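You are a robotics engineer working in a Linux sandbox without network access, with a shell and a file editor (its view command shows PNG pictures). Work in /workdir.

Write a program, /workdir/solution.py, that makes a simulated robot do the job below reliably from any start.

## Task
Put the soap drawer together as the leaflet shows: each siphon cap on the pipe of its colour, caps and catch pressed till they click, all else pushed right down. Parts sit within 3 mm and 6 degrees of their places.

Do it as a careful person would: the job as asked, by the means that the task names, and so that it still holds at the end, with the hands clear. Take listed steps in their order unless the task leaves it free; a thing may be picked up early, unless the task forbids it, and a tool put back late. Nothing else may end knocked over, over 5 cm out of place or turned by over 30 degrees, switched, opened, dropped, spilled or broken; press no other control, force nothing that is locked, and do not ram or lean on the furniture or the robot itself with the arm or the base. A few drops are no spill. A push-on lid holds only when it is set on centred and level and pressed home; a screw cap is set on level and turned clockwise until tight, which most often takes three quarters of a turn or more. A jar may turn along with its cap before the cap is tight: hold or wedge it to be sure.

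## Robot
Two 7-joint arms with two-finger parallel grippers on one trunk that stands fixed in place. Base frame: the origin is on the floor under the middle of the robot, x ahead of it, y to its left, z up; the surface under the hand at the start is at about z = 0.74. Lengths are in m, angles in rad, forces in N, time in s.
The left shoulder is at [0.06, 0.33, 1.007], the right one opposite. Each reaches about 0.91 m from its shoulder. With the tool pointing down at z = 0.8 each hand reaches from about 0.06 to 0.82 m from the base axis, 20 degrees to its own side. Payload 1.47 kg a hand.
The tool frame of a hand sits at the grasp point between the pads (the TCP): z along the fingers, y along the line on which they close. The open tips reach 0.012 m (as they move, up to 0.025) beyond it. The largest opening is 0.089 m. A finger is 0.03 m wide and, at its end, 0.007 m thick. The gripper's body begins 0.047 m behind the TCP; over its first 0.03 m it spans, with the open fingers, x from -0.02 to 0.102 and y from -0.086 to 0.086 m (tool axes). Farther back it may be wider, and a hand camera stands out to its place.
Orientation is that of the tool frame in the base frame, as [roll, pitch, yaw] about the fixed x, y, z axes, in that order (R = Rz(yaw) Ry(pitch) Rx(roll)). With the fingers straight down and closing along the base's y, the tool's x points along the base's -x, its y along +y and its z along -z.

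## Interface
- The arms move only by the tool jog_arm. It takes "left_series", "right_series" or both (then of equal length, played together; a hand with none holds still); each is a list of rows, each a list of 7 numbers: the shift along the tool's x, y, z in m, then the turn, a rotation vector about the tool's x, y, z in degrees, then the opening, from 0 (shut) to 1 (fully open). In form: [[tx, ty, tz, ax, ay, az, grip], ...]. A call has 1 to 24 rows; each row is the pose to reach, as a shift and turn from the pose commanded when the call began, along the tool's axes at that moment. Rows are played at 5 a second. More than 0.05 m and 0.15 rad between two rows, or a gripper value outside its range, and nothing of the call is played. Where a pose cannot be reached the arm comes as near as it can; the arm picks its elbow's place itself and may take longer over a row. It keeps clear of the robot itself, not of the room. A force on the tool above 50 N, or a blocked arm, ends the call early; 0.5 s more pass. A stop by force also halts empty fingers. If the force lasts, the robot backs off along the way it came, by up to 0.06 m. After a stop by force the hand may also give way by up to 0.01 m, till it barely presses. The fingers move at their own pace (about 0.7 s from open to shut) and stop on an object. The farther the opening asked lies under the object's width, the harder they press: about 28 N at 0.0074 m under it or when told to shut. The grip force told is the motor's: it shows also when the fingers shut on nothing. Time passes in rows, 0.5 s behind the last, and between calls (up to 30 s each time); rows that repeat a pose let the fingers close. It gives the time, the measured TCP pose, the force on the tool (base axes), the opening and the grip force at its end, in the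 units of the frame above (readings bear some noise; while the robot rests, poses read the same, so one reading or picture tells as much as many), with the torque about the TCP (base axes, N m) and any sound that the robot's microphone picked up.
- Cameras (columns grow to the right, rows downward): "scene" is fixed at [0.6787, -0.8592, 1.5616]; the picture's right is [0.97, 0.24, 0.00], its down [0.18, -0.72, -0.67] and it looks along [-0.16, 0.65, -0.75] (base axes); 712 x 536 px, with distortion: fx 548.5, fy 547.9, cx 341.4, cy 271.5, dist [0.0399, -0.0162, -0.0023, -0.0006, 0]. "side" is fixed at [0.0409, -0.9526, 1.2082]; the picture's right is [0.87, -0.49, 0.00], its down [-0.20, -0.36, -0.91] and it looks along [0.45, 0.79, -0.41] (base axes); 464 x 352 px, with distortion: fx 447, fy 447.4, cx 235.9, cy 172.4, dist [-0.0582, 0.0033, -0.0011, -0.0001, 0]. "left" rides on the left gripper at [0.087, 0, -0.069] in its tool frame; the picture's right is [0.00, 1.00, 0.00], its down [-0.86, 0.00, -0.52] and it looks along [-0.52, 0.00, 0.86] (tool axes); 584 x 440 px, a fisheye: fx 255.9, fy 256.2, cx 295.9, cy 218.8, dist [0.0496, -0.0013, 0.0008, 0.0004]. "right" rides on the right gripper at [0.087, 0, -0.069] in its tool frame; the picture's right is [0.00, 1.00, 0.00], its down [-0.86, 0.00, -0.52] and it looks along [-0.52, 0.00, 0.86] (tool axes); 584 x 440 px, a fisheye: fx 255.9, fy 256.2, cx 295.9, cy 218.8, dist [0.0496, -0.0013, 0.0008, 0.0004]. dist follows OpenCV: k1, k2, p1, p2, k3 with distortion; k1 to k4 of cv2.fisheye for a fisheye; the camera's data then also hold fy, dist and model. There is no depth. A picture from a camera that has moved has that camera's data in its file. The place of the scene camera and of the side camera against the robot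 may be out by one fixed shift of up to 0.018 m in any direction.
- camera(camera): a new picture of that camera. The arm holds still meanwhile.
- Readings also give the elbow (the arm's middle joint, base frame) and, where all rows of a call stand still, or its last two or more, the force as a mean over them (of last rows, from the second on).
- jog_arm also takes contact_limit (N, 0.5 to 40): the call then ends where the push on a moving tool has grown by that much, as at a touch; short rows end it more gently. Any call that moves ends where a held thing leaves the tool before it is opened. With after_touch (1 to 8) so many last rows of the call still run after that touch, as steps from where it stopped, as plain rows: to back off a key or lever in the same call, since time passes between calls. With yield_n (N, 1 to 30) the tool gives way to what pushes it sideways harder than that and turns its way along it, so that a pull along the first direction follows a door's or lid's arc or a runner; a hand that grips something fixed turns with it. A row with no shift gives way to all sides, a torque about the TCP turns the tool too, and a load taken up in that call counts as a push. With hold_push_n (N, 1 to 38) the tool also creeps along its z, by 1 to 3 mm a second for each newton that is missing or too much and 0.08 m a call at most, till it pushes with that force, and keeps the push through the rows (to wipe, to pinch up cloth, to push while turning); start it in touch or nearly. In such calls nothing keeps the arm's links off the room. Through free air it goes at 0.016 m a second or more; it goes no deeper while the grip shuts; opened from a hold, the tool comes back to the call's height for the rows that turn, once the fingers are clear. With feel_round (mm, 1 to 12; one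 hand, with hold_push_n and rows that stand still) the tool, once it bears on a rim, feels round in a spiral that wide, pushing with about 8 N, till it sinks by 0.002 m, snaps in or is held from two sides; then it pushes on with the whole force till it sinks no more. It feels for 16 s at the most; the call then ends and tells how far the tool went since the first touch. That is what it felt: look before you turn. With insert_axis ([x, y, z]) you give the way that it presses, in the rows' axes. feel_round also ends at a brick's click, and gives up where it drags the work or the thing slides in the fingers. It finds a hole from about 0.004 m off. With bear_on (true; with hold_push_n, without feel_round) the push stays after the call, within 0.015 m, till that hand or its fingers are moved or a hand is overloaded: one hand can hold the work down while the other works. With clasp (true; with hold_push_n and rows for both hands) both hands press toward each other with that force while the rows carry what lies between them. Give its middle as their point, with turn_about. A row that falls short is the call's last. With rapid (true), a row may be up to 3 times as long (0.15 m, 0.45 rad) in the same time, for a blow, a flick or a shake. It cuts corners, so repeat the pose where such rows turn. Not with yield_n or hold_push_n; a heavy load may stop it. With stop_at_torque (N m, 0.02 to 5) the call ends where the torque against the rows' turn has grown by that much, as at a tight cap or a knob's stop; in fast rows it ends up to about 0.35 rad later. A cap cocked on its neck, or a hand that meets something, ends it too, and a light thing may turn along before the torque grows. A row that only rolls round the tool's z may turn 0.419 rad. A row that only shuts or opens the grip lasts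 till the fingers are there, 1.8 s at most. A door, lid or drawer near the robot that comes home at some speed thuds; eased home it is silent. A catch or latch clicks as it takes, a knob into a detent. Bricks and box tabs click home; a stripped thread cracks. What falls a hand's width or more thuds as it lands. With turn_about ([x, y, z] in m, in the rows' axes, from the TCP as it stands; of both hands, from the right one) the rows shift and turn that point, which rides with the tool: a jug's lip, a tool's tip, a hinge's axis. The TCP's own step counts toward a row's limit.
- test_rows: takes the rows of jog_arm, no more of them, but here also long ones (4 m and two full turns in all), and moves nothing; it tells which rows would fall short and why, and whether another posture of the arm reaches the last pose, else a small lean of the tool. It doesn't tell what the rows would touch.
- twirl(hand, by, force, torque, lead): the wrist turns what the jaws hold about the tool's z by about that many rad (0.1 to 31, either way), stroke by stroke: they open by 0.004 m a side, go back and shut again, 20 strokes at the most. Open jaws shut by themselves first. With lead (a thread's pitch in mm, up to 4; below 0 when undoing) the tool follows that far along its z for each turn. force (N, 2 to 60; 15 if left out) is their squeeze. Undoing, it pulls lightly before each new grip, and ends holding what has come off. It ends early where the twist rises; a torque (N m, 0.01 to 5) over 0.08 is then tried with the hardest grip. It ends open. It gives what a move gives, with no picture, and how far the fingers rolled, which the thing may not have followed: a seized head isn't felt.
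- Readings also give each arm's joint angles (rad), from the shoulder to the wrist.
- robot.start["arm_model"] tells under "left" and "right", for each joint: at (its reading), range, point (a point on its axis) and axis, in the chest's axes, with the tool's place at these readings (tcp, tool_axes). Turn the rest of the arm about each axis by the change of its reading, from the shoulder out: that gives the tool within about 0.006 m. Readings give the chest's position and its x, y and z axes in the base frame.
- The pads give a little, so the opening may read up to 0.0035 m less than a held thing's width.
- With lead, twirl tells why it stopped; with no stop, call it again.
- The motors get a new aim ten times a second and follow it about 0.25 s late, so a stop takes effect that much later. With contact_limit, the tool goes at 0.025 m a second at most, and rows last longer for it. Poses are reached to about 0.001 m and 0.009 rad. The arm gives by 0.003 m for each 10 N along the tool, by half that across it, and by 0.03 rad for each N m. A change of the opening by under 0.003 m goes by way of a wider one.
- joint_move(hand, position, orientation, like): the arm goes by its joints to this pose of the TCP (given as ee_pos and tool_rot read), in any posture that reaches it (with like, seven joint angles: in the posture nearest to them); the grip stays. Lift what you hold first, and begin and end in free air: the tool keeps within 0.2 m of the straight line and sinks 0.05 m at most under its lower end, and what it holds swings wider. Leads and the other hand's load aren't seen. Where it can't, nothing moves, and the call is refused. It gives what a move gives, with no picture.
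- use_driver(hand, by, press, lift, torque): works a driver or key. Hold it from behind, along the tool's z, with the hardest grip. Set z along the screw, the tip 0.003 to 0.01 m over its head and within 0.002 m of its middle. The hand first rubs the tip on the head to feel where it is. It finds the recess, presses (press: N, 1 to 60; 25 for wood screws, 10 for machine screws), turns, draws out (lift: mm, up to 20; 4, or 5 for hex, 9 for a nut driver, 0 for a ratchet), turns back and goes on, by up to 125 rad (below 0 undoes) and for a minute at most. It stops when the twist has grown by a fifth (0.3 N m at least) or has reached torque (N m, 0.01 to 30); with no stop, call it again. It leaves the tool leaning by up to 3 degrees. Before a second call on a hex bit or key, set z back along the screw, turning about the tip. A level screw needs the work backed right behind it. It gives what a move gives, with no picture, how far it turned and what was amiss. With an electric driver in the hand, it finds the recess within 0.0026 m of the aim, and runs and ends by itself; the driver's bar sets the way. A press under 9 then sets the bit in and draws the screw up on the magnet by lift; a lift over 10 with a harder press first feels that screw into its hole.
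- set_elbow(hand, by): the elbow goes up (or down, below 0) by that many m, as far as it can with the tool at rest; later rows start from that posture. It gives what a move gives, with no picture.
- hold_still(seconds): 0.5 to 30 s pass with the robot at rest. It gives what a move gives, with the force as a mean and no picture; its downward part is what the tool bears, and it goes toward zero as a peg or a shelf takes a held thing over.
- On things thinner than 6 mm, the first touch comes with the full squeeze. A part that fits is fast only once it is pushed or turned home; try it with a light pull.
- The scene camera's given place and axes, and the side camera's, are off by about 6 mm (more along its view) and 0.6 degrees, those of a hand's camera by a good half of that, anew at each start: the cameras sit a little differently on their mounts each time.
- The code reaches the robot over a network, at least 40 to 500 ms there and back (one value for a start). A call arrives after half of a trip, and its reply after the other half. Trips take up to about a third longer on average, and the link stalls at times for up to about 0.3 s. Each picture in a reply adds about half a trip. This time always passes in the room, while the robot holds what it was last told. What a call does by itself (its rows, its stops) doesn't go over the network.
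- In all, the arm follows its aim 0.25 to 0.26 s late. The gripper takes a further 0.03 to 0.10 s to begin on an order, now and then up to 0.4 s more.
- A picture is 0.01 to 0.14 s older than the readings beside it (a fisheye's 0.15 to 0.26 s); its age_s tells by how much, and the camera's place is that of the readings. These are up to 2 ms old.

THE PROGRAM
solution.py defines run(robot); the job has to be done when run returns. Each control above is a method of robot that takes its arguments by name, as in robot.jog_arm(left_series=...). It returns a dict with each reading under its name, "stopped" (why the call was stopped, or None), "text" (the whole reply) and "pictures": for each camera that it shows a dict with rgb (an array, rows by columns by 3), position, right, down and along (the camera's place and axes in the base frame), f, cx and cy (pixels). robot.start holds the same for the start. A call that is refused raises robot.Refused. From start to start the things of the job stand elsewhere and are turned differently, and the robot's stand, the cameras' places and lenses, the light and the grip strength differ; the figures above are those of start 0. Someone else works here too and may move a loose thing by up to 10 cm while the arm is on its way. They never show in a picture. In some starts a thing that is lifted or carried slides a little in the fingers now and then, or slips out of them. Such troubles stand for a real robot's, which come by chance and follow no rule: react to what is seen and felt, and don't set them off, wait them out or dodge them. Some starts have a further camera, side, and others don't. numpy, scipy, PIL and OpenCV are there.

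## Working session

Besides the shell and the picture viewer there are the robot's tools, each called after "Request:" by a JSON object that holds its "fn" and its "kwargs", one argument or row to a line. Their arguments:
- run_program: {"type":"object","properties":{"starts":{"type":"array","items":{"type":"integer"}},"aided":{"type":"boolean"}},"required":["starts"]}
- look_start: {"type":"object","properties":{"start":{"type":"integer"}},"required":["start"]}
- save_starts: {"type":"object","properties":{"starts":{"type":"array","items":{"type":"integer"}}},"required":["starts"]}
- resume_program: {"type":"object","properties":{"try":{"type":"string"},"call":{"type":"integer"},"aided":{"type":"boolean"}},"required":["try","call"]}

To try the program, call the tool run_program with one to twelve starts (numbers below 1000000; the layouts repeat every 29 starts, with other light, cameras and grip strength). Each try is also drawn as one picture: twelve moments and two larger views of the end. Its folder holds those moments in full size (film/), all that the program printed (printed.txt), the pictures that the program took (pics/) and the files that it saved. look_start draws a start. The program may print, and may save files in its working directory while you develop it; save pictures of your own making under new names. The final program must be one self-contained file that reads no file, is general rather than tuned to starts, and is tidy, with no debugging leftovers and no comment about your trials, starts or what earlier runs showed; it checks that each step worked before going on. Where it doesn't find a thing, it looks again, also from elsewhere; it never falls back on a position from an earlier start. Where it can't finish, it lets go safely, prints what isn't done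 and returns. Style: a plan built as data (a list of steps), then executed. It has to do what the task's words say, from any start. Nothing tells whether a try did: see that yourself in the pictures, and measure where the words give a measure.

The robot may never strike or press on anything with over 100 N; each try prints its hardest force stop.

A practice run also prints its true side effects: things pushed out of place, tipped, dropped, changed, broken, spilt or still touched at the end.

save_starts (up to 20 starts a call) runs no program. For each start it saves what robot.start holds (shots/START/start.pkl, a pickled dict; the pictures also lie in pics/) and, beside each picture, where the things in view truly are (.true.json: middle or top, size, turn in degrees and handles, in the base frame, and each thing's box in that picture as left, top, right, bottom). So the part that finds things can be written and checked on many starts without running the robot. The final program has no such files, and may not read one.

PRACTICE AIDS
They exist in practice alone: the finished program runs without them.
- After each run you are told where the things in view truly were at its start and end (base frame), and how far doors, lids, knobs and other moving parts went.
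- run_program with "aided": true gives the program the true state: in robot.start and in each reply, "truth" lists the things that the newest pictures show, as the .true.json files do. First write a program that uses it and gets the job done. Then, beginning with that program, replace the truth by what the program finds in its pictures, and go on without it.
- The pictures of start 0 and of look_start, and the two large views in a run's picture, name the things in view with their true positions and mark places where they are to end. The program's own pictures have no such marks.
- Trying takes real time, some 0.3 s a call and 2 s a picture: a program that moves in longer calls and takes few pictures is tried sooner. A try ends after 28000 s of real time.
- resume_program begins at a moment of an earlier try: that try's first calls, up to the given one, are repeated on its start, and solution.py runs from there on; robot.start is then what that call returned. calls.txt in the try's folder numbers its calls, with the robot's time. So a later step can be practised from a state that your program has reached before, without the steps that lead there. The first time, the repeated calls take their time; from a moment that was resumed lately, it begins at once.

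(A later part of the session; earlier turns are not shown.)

```bash
cd /workdir && ls -la . src runs && wc -l src/* && cat src/00_head.py src/10_geom.py
```

```text
.:
total 800
drwxr-xr-x  8 agent agent  4096 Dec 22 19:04 .
drwxr-xr-x 22 root  root   4096 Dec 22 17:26 ..
-rw-r--r--  1 agent agent  2023 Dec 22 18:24 a.py
-rw-r--r--  1 agent agent  1981 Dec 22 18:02 base.py
-rw-r--r--  1 agent agent   358 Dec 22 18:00 cal004L.pkl
-rw-r--r--  1 agent agent  1038 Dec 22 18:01 cal004R.pkl
-rw-r--r--  1 agent agent  2505 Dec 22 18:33 collect.py
-rw-r--r--  1 agent agent  3109 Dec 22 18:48 dev.py
-rw-r--r--  1 agent agent  5697 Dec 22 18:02 exp.py
-rw-r--r--  1 agent agent   978 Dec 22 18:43 fd.py
-rw-r--r--  1 agent agent  2242 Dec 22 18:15 fitheld.py
-rw-r--r--  1 agent agent 50850 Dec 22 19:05 found58.pkl
-rw-r--r--  1 agent agent 50850 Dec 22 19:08 found60.pkl
-rw-r--r--  1 agent agent 50850 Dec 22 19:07 found61.pkl
-rw-r--r--  1 agent agent 50850 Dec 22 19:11 found63.pkl
-rw-r--r--  1 agent agent 50850 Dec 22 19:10 found65.pkl
-rw-r--r--  1 agent agent 50850 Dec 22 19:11 found69.pkl
-rw-r--r--  1 agent agent 50850 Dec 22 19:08 found70.pkl
-rw-r--r--  1 agent agent 50850 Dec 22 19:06 found71.pkl
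-rw-r--r--  1 agent agent 50850 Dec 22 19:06 found76.pkl
-rw-r--r--  1 agent agent 50850 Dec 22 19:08 found79.pkl
-rw-r--r--  1 agent agent 50850 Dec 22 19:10 found80.pkl
-rw-r--r--  1 agent agent 50850 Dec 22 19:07 found83.pkl
-rw-r--r--  1 agent agent  1076 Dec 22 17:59 grid.py
-rw-r--r--  1 agent agent  1336 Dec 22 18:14 held.py
-rw-r--r--  1 agent agent  1364 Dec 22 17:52 kin.py
-rw-r--r--  1 agent agent  1536 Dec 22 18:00 m1.py
-rw-r--r--  1 agent agent   809 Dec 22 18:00 m2.py
-rw-r--r--  1 agent agent  2489 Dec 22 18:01 m3.py
-rw-r--r--  1 agent agent   222 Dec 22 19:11 o1.txt
-rw-r--r--  1 agent agent   220 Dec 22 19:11 o2.txt
drwxr-xr-x  2 agent agent  4096 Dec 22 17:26 pics
drwxr-xr-x 30 agent agent  4096 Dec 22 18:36 runs
drwxr-xr-x 31 agent agent  4096 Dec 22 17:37 shots
-rw-r--r--  1 agent agent 43721 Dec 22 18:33 solution.py
drwxr-xr-x  2 agent agent  4096 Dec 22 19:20 src
drwxr-xr-x  3 agent agent  4096 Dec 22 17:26 start0
-rw-r--r--  1 agent agent   887 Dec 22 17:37 t1.py
-rw-r--r--  1 agent agent   846 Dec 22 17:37 t2.py
-rw-r--r--  1 agent agent   431 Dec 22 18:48 t3.py
-rw-r--r--  1 agent agent  1537 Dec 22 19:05 t4.py
-rw-r--r--  1 agent agent   872 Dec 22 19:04 t5.py
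drwxr-xr-x  2 agent agent  4096 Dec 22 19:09 v
-rw-r--r--  1 agent agent  1489 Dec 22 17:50 viz.py

runs:
total 120
drwxr-xr-x 30 agent agent 4096 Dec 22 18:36 .
drwxr-xr-x  8 agent agent 4096 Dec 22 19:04 ..
drwxr-xr-x  4 agent agent 4096 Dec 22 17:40 003_start1
drwxr-xr-x  4 agent agent 4096 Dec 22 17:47 004_start1
drwxr-xr-x  4 agent agent 4096 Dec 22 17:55 005_start1
drwxr-xr-x  4 agent agent 4096 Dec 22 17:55 005_start3
drwxr-xr-x  4 agent agent 4096 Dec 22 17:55 005_start4
drwxr-xr-x  4 agent agent 4096 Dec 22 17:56 005_start5
drwxr-xr-x  4 agent agent 4096 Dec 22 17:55 005_start6
drwxr-xr-x  4 agent agent 4096 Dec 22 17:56 005_start7
drwxr-xr-x  4 agent agent 4096 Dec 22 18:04 006_start13
drwxr-xr-x  4 agent agent 4096 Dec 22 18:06 006_start24
drwxr-xr-x  4 agent agent 4096 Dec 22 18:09 006_start6
drwxr-xr-x  4 agent agent 4096 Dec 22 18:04 006_start8
drwxr-xr-x  4 agent agent 4096 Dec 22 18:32 007_start29
drwxr-xr-x  4 agent agent 4096 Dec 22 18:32 007_start31
drwxr-xr-x  4 agent agent 4096 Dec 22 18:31 007_start32
drwxr-xr-x  4 agent agent 4096 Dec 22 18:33 007_start47
drwxr-xr-x  4 agent agent 4096 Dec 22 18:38 008_start58
drwxr-xr-x  4 agent agent 4096 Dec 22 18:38 008_start60
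drwxr-xr-x  4 agent agent 4096 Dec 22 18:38 008_start61
drwxr-xr-x  4 agent agent 4096 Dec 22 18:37 008_start63
drwxr-xr-x  4 agent agent 4096 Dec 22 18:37 008_start65
drwxr-xr-x  4 agent agent 4096 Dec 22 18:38 008_start69
drwxr-xr-x  4 agent agent 4096 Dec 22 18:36 008_start70
drwxr-xr-x  4 agent agent 4096 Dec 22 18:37 008_start71
drwxr-xr-x  4 agent agent 4096 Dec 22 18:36 008_start76
drwxr-xr-x  4 agent agent 4096 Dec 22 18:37 008_start79
drwxr-xr-x  4 agent agent 4096 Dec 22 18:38 008_start80
drwxr-xr-x  4 agent agent 4096 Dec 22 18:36 008_start83

src:
total 88
drwxr-xr-x 2 agent agent  4096 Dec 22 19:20 .
drwxr-xr-x 8 agent agent  4096 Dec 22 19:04 ..
-rw-r--r-- 1 agent agent   472 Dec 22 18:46 00_head.py
-rw-r--r-- 1 agent agent  9061 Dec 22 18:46 10_geom.py
-rw-r--r-- 1 agent agent  6294 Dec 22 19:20 20_forms.py
-rw-r--r-- 1 agent agent 11563 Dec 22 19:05 30_fit.py
-rw-r--r-- 1 agent agent  9613 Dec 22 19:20 40_find.py
-rw-r--r-- 1 agent agent  9685 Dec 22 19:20 50_arm.py
-rw-r--r-- 1 agent agent  7541 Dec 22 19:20 60_cell.py
-rw-r--r-- 1 agent agent  8558 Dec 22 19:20 70_look.py
   14 src/00_head.py
  225 src/10_geom.py
  113 src/20_forms.py
  237 src/30_fit.py
  163 src/40_find.py
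  195 src/50_arm.py
  175 src/60_cell.py
  178 src/70_look.py
 1300 total
"""Puts the soap drawer together as its leaflet shows, with two arms and their hand cameras.

Every thing on the table is known by its form. Its place is found by fitting that form to the
hand cameras' pictures; grasps, viewpoints and paths are then chosen by reach and clearance.
"""

import functools
import itertools
from dataclasses import dataclass

import cv2
import numpy as np
from scipy.ndimage import map_coordinates
from scipy.spatial.transform import Rotation

# ---------------------------------------------------------------- geometry

X, Y, Z = np.eye(3)


def unit(v):
    v = np.asarray(v, float)
    return v / (np.linalg.norm(v, axis=-1, keepdims=True) + 1e-12)


def turn(rotvec):
    return cv2.Rodrigues(np.asarray(rotvec, float))[0]


def turn_of(matrix):
    return Rotation.from_matrix(matrix).as_rotvec()


def pose(position=(0, 0, 0), rotation=None):
    frame = np.eye(4)
    frame[:3, 3] = position
    if rotation is not None:
        frame[:3, :3] = rotation
    return frame


def inverse(frame):
    back = frame[:3, :3].T
    return pose(-back @ frame[:3, 3], back)


def carry(frame, points):
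    return np.asarray(points) @ frame[:3, :3].T + frame[:3, 3]


def shifted(frame, shift):
    return pose(frame[:3, 3] + shift, frame[:3, :3])


def twist(six):
    return pose(six[:3], turn(six[3:]))


def twist_of(frame):
    return np.r_[frame[:3, 3], turn_of(frame[:3, :3])]


def gap(a, b):
    """Distance and angle between two frames."""
    cosine = (np.trace(a[:3, :3].T @ b[:3, :3]) - 1) / 2
    return np.linalg.norm(a[:3, 3] - b[:3, 3]), np.arccos(np.clip(cosine, -1, 1))


def between(a, b, share):
    swing = turn_of(a[:3, :3].T @ b[:3, :3])
    return pose(a[:3, 3] + share * (b[:3, 3] - a[:3, 3]), a[:3, :3] @ turn(share * swing))


def wrapped(angle):
    return (angle + np.pi) % (2 * np.pi) - np.pi


def swing_between(one, other):
    """The shortest turn that takes one direction to another."""
    axis = np.cross(one, other)
    return unit(axis + 1e-9 * np.cross(one, X + 0.1 * Y)) * np.arctan2(np.linalg.norm(axis), one @ other)


def roll_between(a, b):
    """The turn about z that is left once a's z has swung onto b's."""
    left = (turn(swing_between(a[:3, 2], b[:3, 2])) @ a[:3, :3]).T @ b[:3, :3]
    return np.arctan2(left[1, 0], left[0, 0])


def standing(x, y, z, heading):
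    return pose((x, y, z), turn(heading * Z))


class Boxes:
    """A set of oriented boxes, for clearance and lines of sight."""

    def __init__(self, middle, axes, half):
        self.middle, self.axes, self.half = middle, axes, half

    @staticmethod
    def spanning(spans):
        spans = np.asarray(spans, float).reshape(-1, 3, 2)
        return Boxes(spans.mean(2), np.tile(np.eye(3), (len(spans), 1, 1)),
                     np.abs(spans[:, :, 1] - spans[:, :, 0]) / 2)

    @staticmethod
    def joined(sets):
        sets = list(sets) or [Boxes.spanning([])]
        return Boxes(*(np.concatenate([getattr(s, key) for s in sets])
                       for key in ("middle", "axes", "half")))

    def at(self, frame):
        return Boxes(carry(frame, self.middle), frame[:3, :3] @ self.axes, self.half)

    def grown(self, by):
        return Boxes(self.middle, self.axes, self.half + by)

    def lowest(self):
        return (self.middle[:, 2] - (np.abs(self.axes[:, 2]) * self.half).sum(1)).min()

    def clearance(self, other, far=0.03):
        """Least gap to the other set by separating axes, at most `far`; below 0 they overlap."""
        apart = other.middle[None] - self.middle[:, None]
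        mine = np.einsum("aij,aj->ai", np.abs(self.axes), self.half)
        theirs = np.einsum("aij,aj->ai", np.abs(other.axes), other.half)
        a, b = np.nonzero((np.abs(apart) < mine[:, None] + theirs[None] + far).all(2))
        if not len(a):
            return far
        u, v = self.axes[a].transpose(0, 2, 1), other.axes[b].transpose(0, 2, 1)
        crossed = np.cross(u[:, :, None], v[:, None]).reshape(-1, 9, 3)
        lines = unit(np.concatenate([u, v, crossed + 1e-7 * u[:, :1]], 1))
        reach = np.abs(lines @ apart[a, b][:, :, None])
        reach -= np.abs(lines @ self.axes[a]) @ self.half[a][:, :, None]
        reach -= np.abs(lines @ other.axes[b]) @ other.half[b][:, :, None]
        return min(far, reach.max(1).min())

    def hide(self, eye, points):
        """Which points lie behind a box as seen from the eye."""
        start = np.einsum("bi,bij->jb", eye - self.middle, self.axes).astype(np.float32)[..., None]
        way = (self.axes.transpose(2, 0, 1) @ (points - eye).T).astype(np.float32) + np.float32(1e-12)
        middle, spread = -start / way, self.half.T.astype(np.float32)[..., None] / np.abs(way)
        enter, leave = (middle - spread).max(0), (middle + spread).min(0)
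        return ((enter < leave) & (enter > 0) & (enter < 1)).any(0)


class Prism:
    """A convex outline drawn out along one axis (given in mm)."""

    def __init__(self, outline, axis, low, high, colour=None, drawn=True):
        flat = np.asarray(outline, float) / 1000
        if cv2.contourArea((flat * 1000).astype(np.float32), True) < 0:
            flat = flat[::-1]
        along = np.eye(3)[axis]
        ring = flat @ np.roll(np.eye(3), -axis - 1, 0)[:2]
        low, high = sorted((low / 1000, high / 1000))
        sides = unit(np.cross(np.roll(ring, -1, 0) - ring, along))
        self.colour, self.drawn = colour, drawn
        self.corners = np.concatenate([ring + low * along, ring + high * along])
        self.normals = np.concatenate([sides, [-along, along]])
        self.offsets = np.r_[(sides * ring).sum(1), -low, high]
        self.edges = []
        for k, (here, ahead) in enumerate(zip(ring, np.roll(ring, -1, 0))):
            self.edges += [(here + low * along, ahead + low * along, sides[k], -along),
                           (here + high * along, ahead + high * along, sides[k], along),
                           (here + low * along, here + high * along, sides[k], sides[k - 1])]

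    def holds(self, points):
        return (points @ self.normals.T < self.offsets).all(1)

    def hides(self, eye, points):
        room = self.offsets - self.normals @ eye
        closing = (points - eye) @ self.normals.T
        closing[np.abs(closing) < 1e-12] = 1e-12
        crossing = room / closing
        enter = np.where(closing < 0, crossing, 0).max(1)
        return enter < np.where(closing > 0, crossing, 1).min(1).clip(max=1)


def block(x, y, z, **more):
    return Prism([(x[0], y[0]), (x[1], y[0]), (x[1], y[1]), (x[0], y[1])], 2, *z, **more)


def rounded(x, y, radius, steps=3):
    """The outline of a rectangle with round corners."""
    centres = [(x[1] - radius, y[1] - radius), (x[0] + radius, y[1] - radius),
               (x[0] + radius, y[0] + radius), (x[1] - radius, y[0] + radius)]
    return [(cx + radius * np.cos(a), cy + radius * np.sin(a))
            for k, (cx, cy) in enumerate(centres)
            for a in (k + np.arange(steps + 1) / steps) * np.pi / 2]


def drum(centre, radius, z, **more):
    angles = np.arange(24) * np.pi / 12
    return Prism(np.add(centre, radius * np.c_[np.cos(angles), np.sin(angles)]), 2, *z, **more)


def plate(length, height, chamfer):
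    """The outline of an upright plate whose lower corners are cut off."""
    return [(-length / 2, height), (-length / 2, chamfer), (chamfer - length / 2, 0),
            (length / 2 - chamfer, 0), (length / 2, chamfer), (length / 2, height)]


class Shape:
    """A thing's form: its prisms, points along its outer edges, and boxes round the prisms."""

    def __init__(self, colour, prisms, spacing=3.0):
        self.colour, self.prisms = colour, prisms
        self.corners = np.concatenate([p.corners for p in prisms])
        self.boxes = Boxes.spanning([np.c_[p.corners.min(0), p.corners.max(0)] for p in prisms])
        self.middle = (self.corners.min(0) + self.corners.max(0)) / 2
        rows, colours = [], []
        for prism in (p for p in prisms if p.drawn):
            for start, end, one, other in prism.edges:
                count = max(1, round(np.linalg.norm(end - start) * 1000 / spacing))
                for share in (np.arange(count) + 0.5) / count:
                    rows.append((start + share * (end - start), unit(end - start), one, other))
                    colours.append(prism.colour or colour)
        points, tangents, ones, others = np.array(rows).transpose(1, 0, 2)
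        free = np.ones(len(points), bool)
        outward, sideways = unit(ones + others), unit(ones - others)
        for step in (outward, sideways, -sideways):
            for prism in prisms:
                free &= ~prism.holds(points + 2e-4 * step + 2e-5 * outward)
        self.points, self.tangents = points[free], tangents[free]
        self.ones, self.others, self.outward = ones[free], others[free], outward[free]
        self.colours = np.array(colours)[free]
        self.sharp = (self.ones * self.others).sum(1) < 0.5

    def edges_from(self, eye):
        """The edge points in sight from the eye, and which of them lie on an outline."""
        sight = eye - self.points
        one, other = (self.ones * sight).sum(1) > 0, (self.others * sight).sum(1) > 0
        outline = one != other
        seen = np.nonzero(outline | (one & other & self.sharp))[0]
        probes = self.points[seen] + 4e-4 * self.outward[seen]
        hidden = np.zeros(len(seen), bool)
        for prism in self.prisms:
            hidden |= prism.hides(eye, probes)
        return seen[~hidden], outline[seen[~hidden]]
```

```bash
cd /workdir && cat src/20_forms.py
```

```text
# ---------------------------------------------------------------- the things (sizes in mm)

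TABLE = 0.74
TABLE_TINT = np.array([0.86, 1.0, 1.07])
WORK_AREA = ((0.2, 1.06), (-0.72, 0.66))
HUES = {"red": (359, 10, 0.55), "orange": (21, 11, 0.5), "yellow": (48, 14, 0.5), "green": (112, 30, 0.24),
        "teal": (170, 12, 0.3), "blue": (215, 14, 0.56), "purple": (277, 25, 0.4)}


def span(half, middle=0.0):
    return middle - half, middle + half


def collar(x, y, z, wall):
    """Four walls round the opening x by y."""
    wide, long = (x[0] - wall[0], x[1] + wall[0]), (y[0] - wall[1], y[1] + wall[1])
    return [block((wide[0], x[0]), long, z), block((x[1], wide[1]), long, z),
            block(wide, (long[0], y[0]), z), block(wide, (y[1], long[1]), z)]


@dataclass(frozen=True)
class Pinch:
    """Two faces that the pads can take: their axis and distance, points midway between them, and how far
    past such a point the finger tips may go. With no width it is a spot to press with the shut fingers."""
    axis: int
    width: float
    points: tuple
    depths: tuple = (0,)


@dataclass(eq=False)
class Kind:
    """A thing's form, its pinches, how many turns about its upright look alike, and whether it stands."""
    name: str
    shape: Shape
    pinches: tuple = ()
    fold: int = 1
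    stands: bool = True

    def alike(self, frame):
        return [frame @ standing(0, 0, 0, 2 * np.pi * k / self.fold) for k in range(self.fold)]


def press_spots(*points):
    return Pinch(0, 0, points), Pinch(1, 0, points)


def cap(colour):
    return Kind(f"{colour} cap", Shape(colour, [drum((0, 0), 10, (0, 27.7)), drum((0, 0), 12, (27.7, 31.6))], 2),
                (Pinch(0, 24, ((0, 0, 29.6),), (12, 8)), Pinch(0, 20, ((0, 0, 8),), (6,)),
                 Pinch(0, 0, ((0, 0, 31.6),))), fold=12)


def short_plate(name, colour, length, height):
    top, aside = height - 9, length / 2 - 10
    return Kind(name, Shape(colour, [Prism(plate(length, height, 4), 0, -1.5, 1.5)], 2),
                (Pinch(0, 3, ((0, 0, top), (0, 8, top), (0, aside, top), (0, aside, 9)), (8, 4)),
                 Pinch(2, height, ((0, 0, height / 2), (0, aside - 4, height / 2)), (6, 0.5)),
                 Pinch(1, length, ((0, 0, 12),), (6, 0.5)), *press_spots((0, 0, height))), fold=2, stands=False)


SHELL = Kind("shell", Shape("white", [
    *collar(span(75.1), span(102.1), (0, 52), (2.8, 2.8)), block(span(83.8), (-104.9, -102.1), (0, 52)),
    *collar(span(8.5, 41), (110, 117.3), (14, 40), (6.3, 3.7)), block(span(14.8, 41), (105, 107), (14, 40)),
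    *collar(span(23.5, -36), span(30.5, -40), (3, 11), (3, 3)),
    block((78, 82.1), (-85, 105), (27, 31)), block((-82.1, -78), (-85, 105), (27, 31)),
    drum((41, -28), 10.5, (3, 12), colour="blue"), drum((41, -28), 5.7, (3, 31.4)),
    drum((41, 60), 10.5, (3, 12), colour="yellow"), drum((41, 60), 5.7, (3, 31.4)),
    block(span(77.5), span(104.5), (0, 3), drawn=False),
    block(span(6, 5), (96, 102), (3, 51), drawn=False), block(span(6, 5), (-102, -96), (3, 51), drawn=False),
    block((69, 75), span(6), (3, 51), drawn=False), block((-75, -69), span(6, 45.3), (3, 51), drawn=False)]),
    (Pinch(0, 3, tuple((x, y, 45) for y in (20, -25, -60, 75) for x in (-76.5, 76.5)), (8,)),
     Pinch(1, 3, tuple((x, y, 45) for x in (-20, -40, 35) for y in (-103.5, 103.5)), (8,))))
RACK = Kind("rack", Shape("white", [
    block(span(85), span(125), (0, 8)), *collar(span(8.6, -34), span(3.6, 80), (8, 24), (5.4, 5.9)),
    *(block(span(2.5, x), span(12, y), (8, 24)) for x in (50.5, 60.5) for y in (-72, 72)),
    *(block(span(20, -34), span(2.5, y), (8, 24)) for y in (-90, -80, -10, 0))]))
BLUE_CAP, YELLOW_CAP = cap("blue"), cap("yellow")
DIVIDER = Kind("long grey divider", Shape("white", [
    Prism(plate(202, 48, 4), 0, -1.5, 1.5),
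    *(block((1.5, 7.5), span(1.5, y), (0, 47)) for y in (-3.5, 3.5)),
    *(block((-7.5, -1.5), span(1.5, y), (0, 47)) for y in (41.8, 48.8))], 2),
    (Pinch(0, 3, tuple((0, y, 39) for y in (22.6, -24, -45, 70)), (9, 5)),
     Pinch(2, 48, tuple((0, y, 24) for y in sorted(range(-75, 76, 15), key=abs)), (7, 4, 2)),
     Pinch(1, 10, tuple((x, y, z) for z in (24, 12, 36) for x, y in ((4.5, 0), (-4.5, 45.3))), (2.5,)),
     *press_spots((0, 22, 48), (0, -22, 48))), stands=False)
ORANGE = short_plate("orange divider", "orange", 67.7, 47.8)
GREEN = short_plate("green gate", "green", 77.7, 43.8)
SIEVE = Kind("black sieve", Shape("black", [
    block(span(38), span(21.5), (7.8, 11)), block(span(15.2), span(2.3), (11, 40)),
    block((34.5, 38), span(21.5), (0, 8)), block((-38, -34.5), span(21.5), (0, 8))], 2),
    (Pinch(1, 4.6, ((0, 0, 32),), (11, 6)), Pinch(1, 43, ((0, 0, 9.5), (24, 0, 9.5)), (6,)),
     Pinch(0, 76, ((0, 0, 6),), (4,)), *press_spots((0, 0, 40))), fold=2)
CUP = Kind("purple cup", Shape("purple", [Prism(rounded(span(22.7), span(29.6), 3.6), 2, 0.5, 35.7)], 2),
           (Pinch(1, 60, ((0, 0, 29), (0, 0, 18), (0, 0, 7)), (10,)),
            Pinch(0, 46, ((0, 0, 29), (0, 0, 18), (0, 0, 7)), (10,)),
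            *press_spots((20, 0, 35.7), (0, 27, 35.7))), fold=2)
COVER = Kind("teal cover", Shape("teal", [
    Prism(rounded(span(37.1), span(51.1), 3.4), 2, 12, 14.9), drum((0, -18), 18, (14.9, 29)),
    block((30, 32.7), span(45.2), (0, 12)), block((-32.7, -30), span(45.2), (0, 12))], 2),
    (Pinch(0, 36, ((0, -18, 24),), (7, 4)), Pinch(1, 36, ((0, -18, 24),), (7, 4)),
     Pinch(0, 74, ((0, 0, 13.5), (0, 30, 13.5)), (7,)), *press_spots((0, -3, 29))))
CATCH = Kind("red catch", Shape("red", [
    block(span(14), span(7), (16, 27.6)), block(span(8.1), span(2.7), (0, 16))], 1.5),
    (Pinch(0, 28, ((0, 0, 22), (0, 9.5, 22), (0, -9.5, 22), (0, 13, 22), (0, -13, 22)), (4, 1)),
     Pinch(1, 14.5, ((0, 0, 22), (8, 0, 22)), (5, 2)), Pinch(1, 5.5, ((0, 0, 5),), (5,)),
     *press_spots((0, 3, 27.6), (0, 11, 27.6))), fold=2)
PANEL = Kind("white front panel", Shape("white", [
    Prism(rounded(span(6), (0, 68), 2.5), 0, -90.6, 90.6), block(span(47), (-10.5, -6), (30, 34), drawn=False),
    block((79.3, 90.5), (6, 13.5), (0, 56.5)), block((-90.5, -79.3), (6, 13.5), (0, 56.5))]),
    (Pinch(1, 12, tuple((x, 0, 61) for x in (0, -25, 25)), (7, 5)),
     Pinch(2, 68, tuple((x, 0, 34) for x in (0, -30, 30, -60, 60)), (6, 3)), *press_spots((0, 0, 68))))
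```

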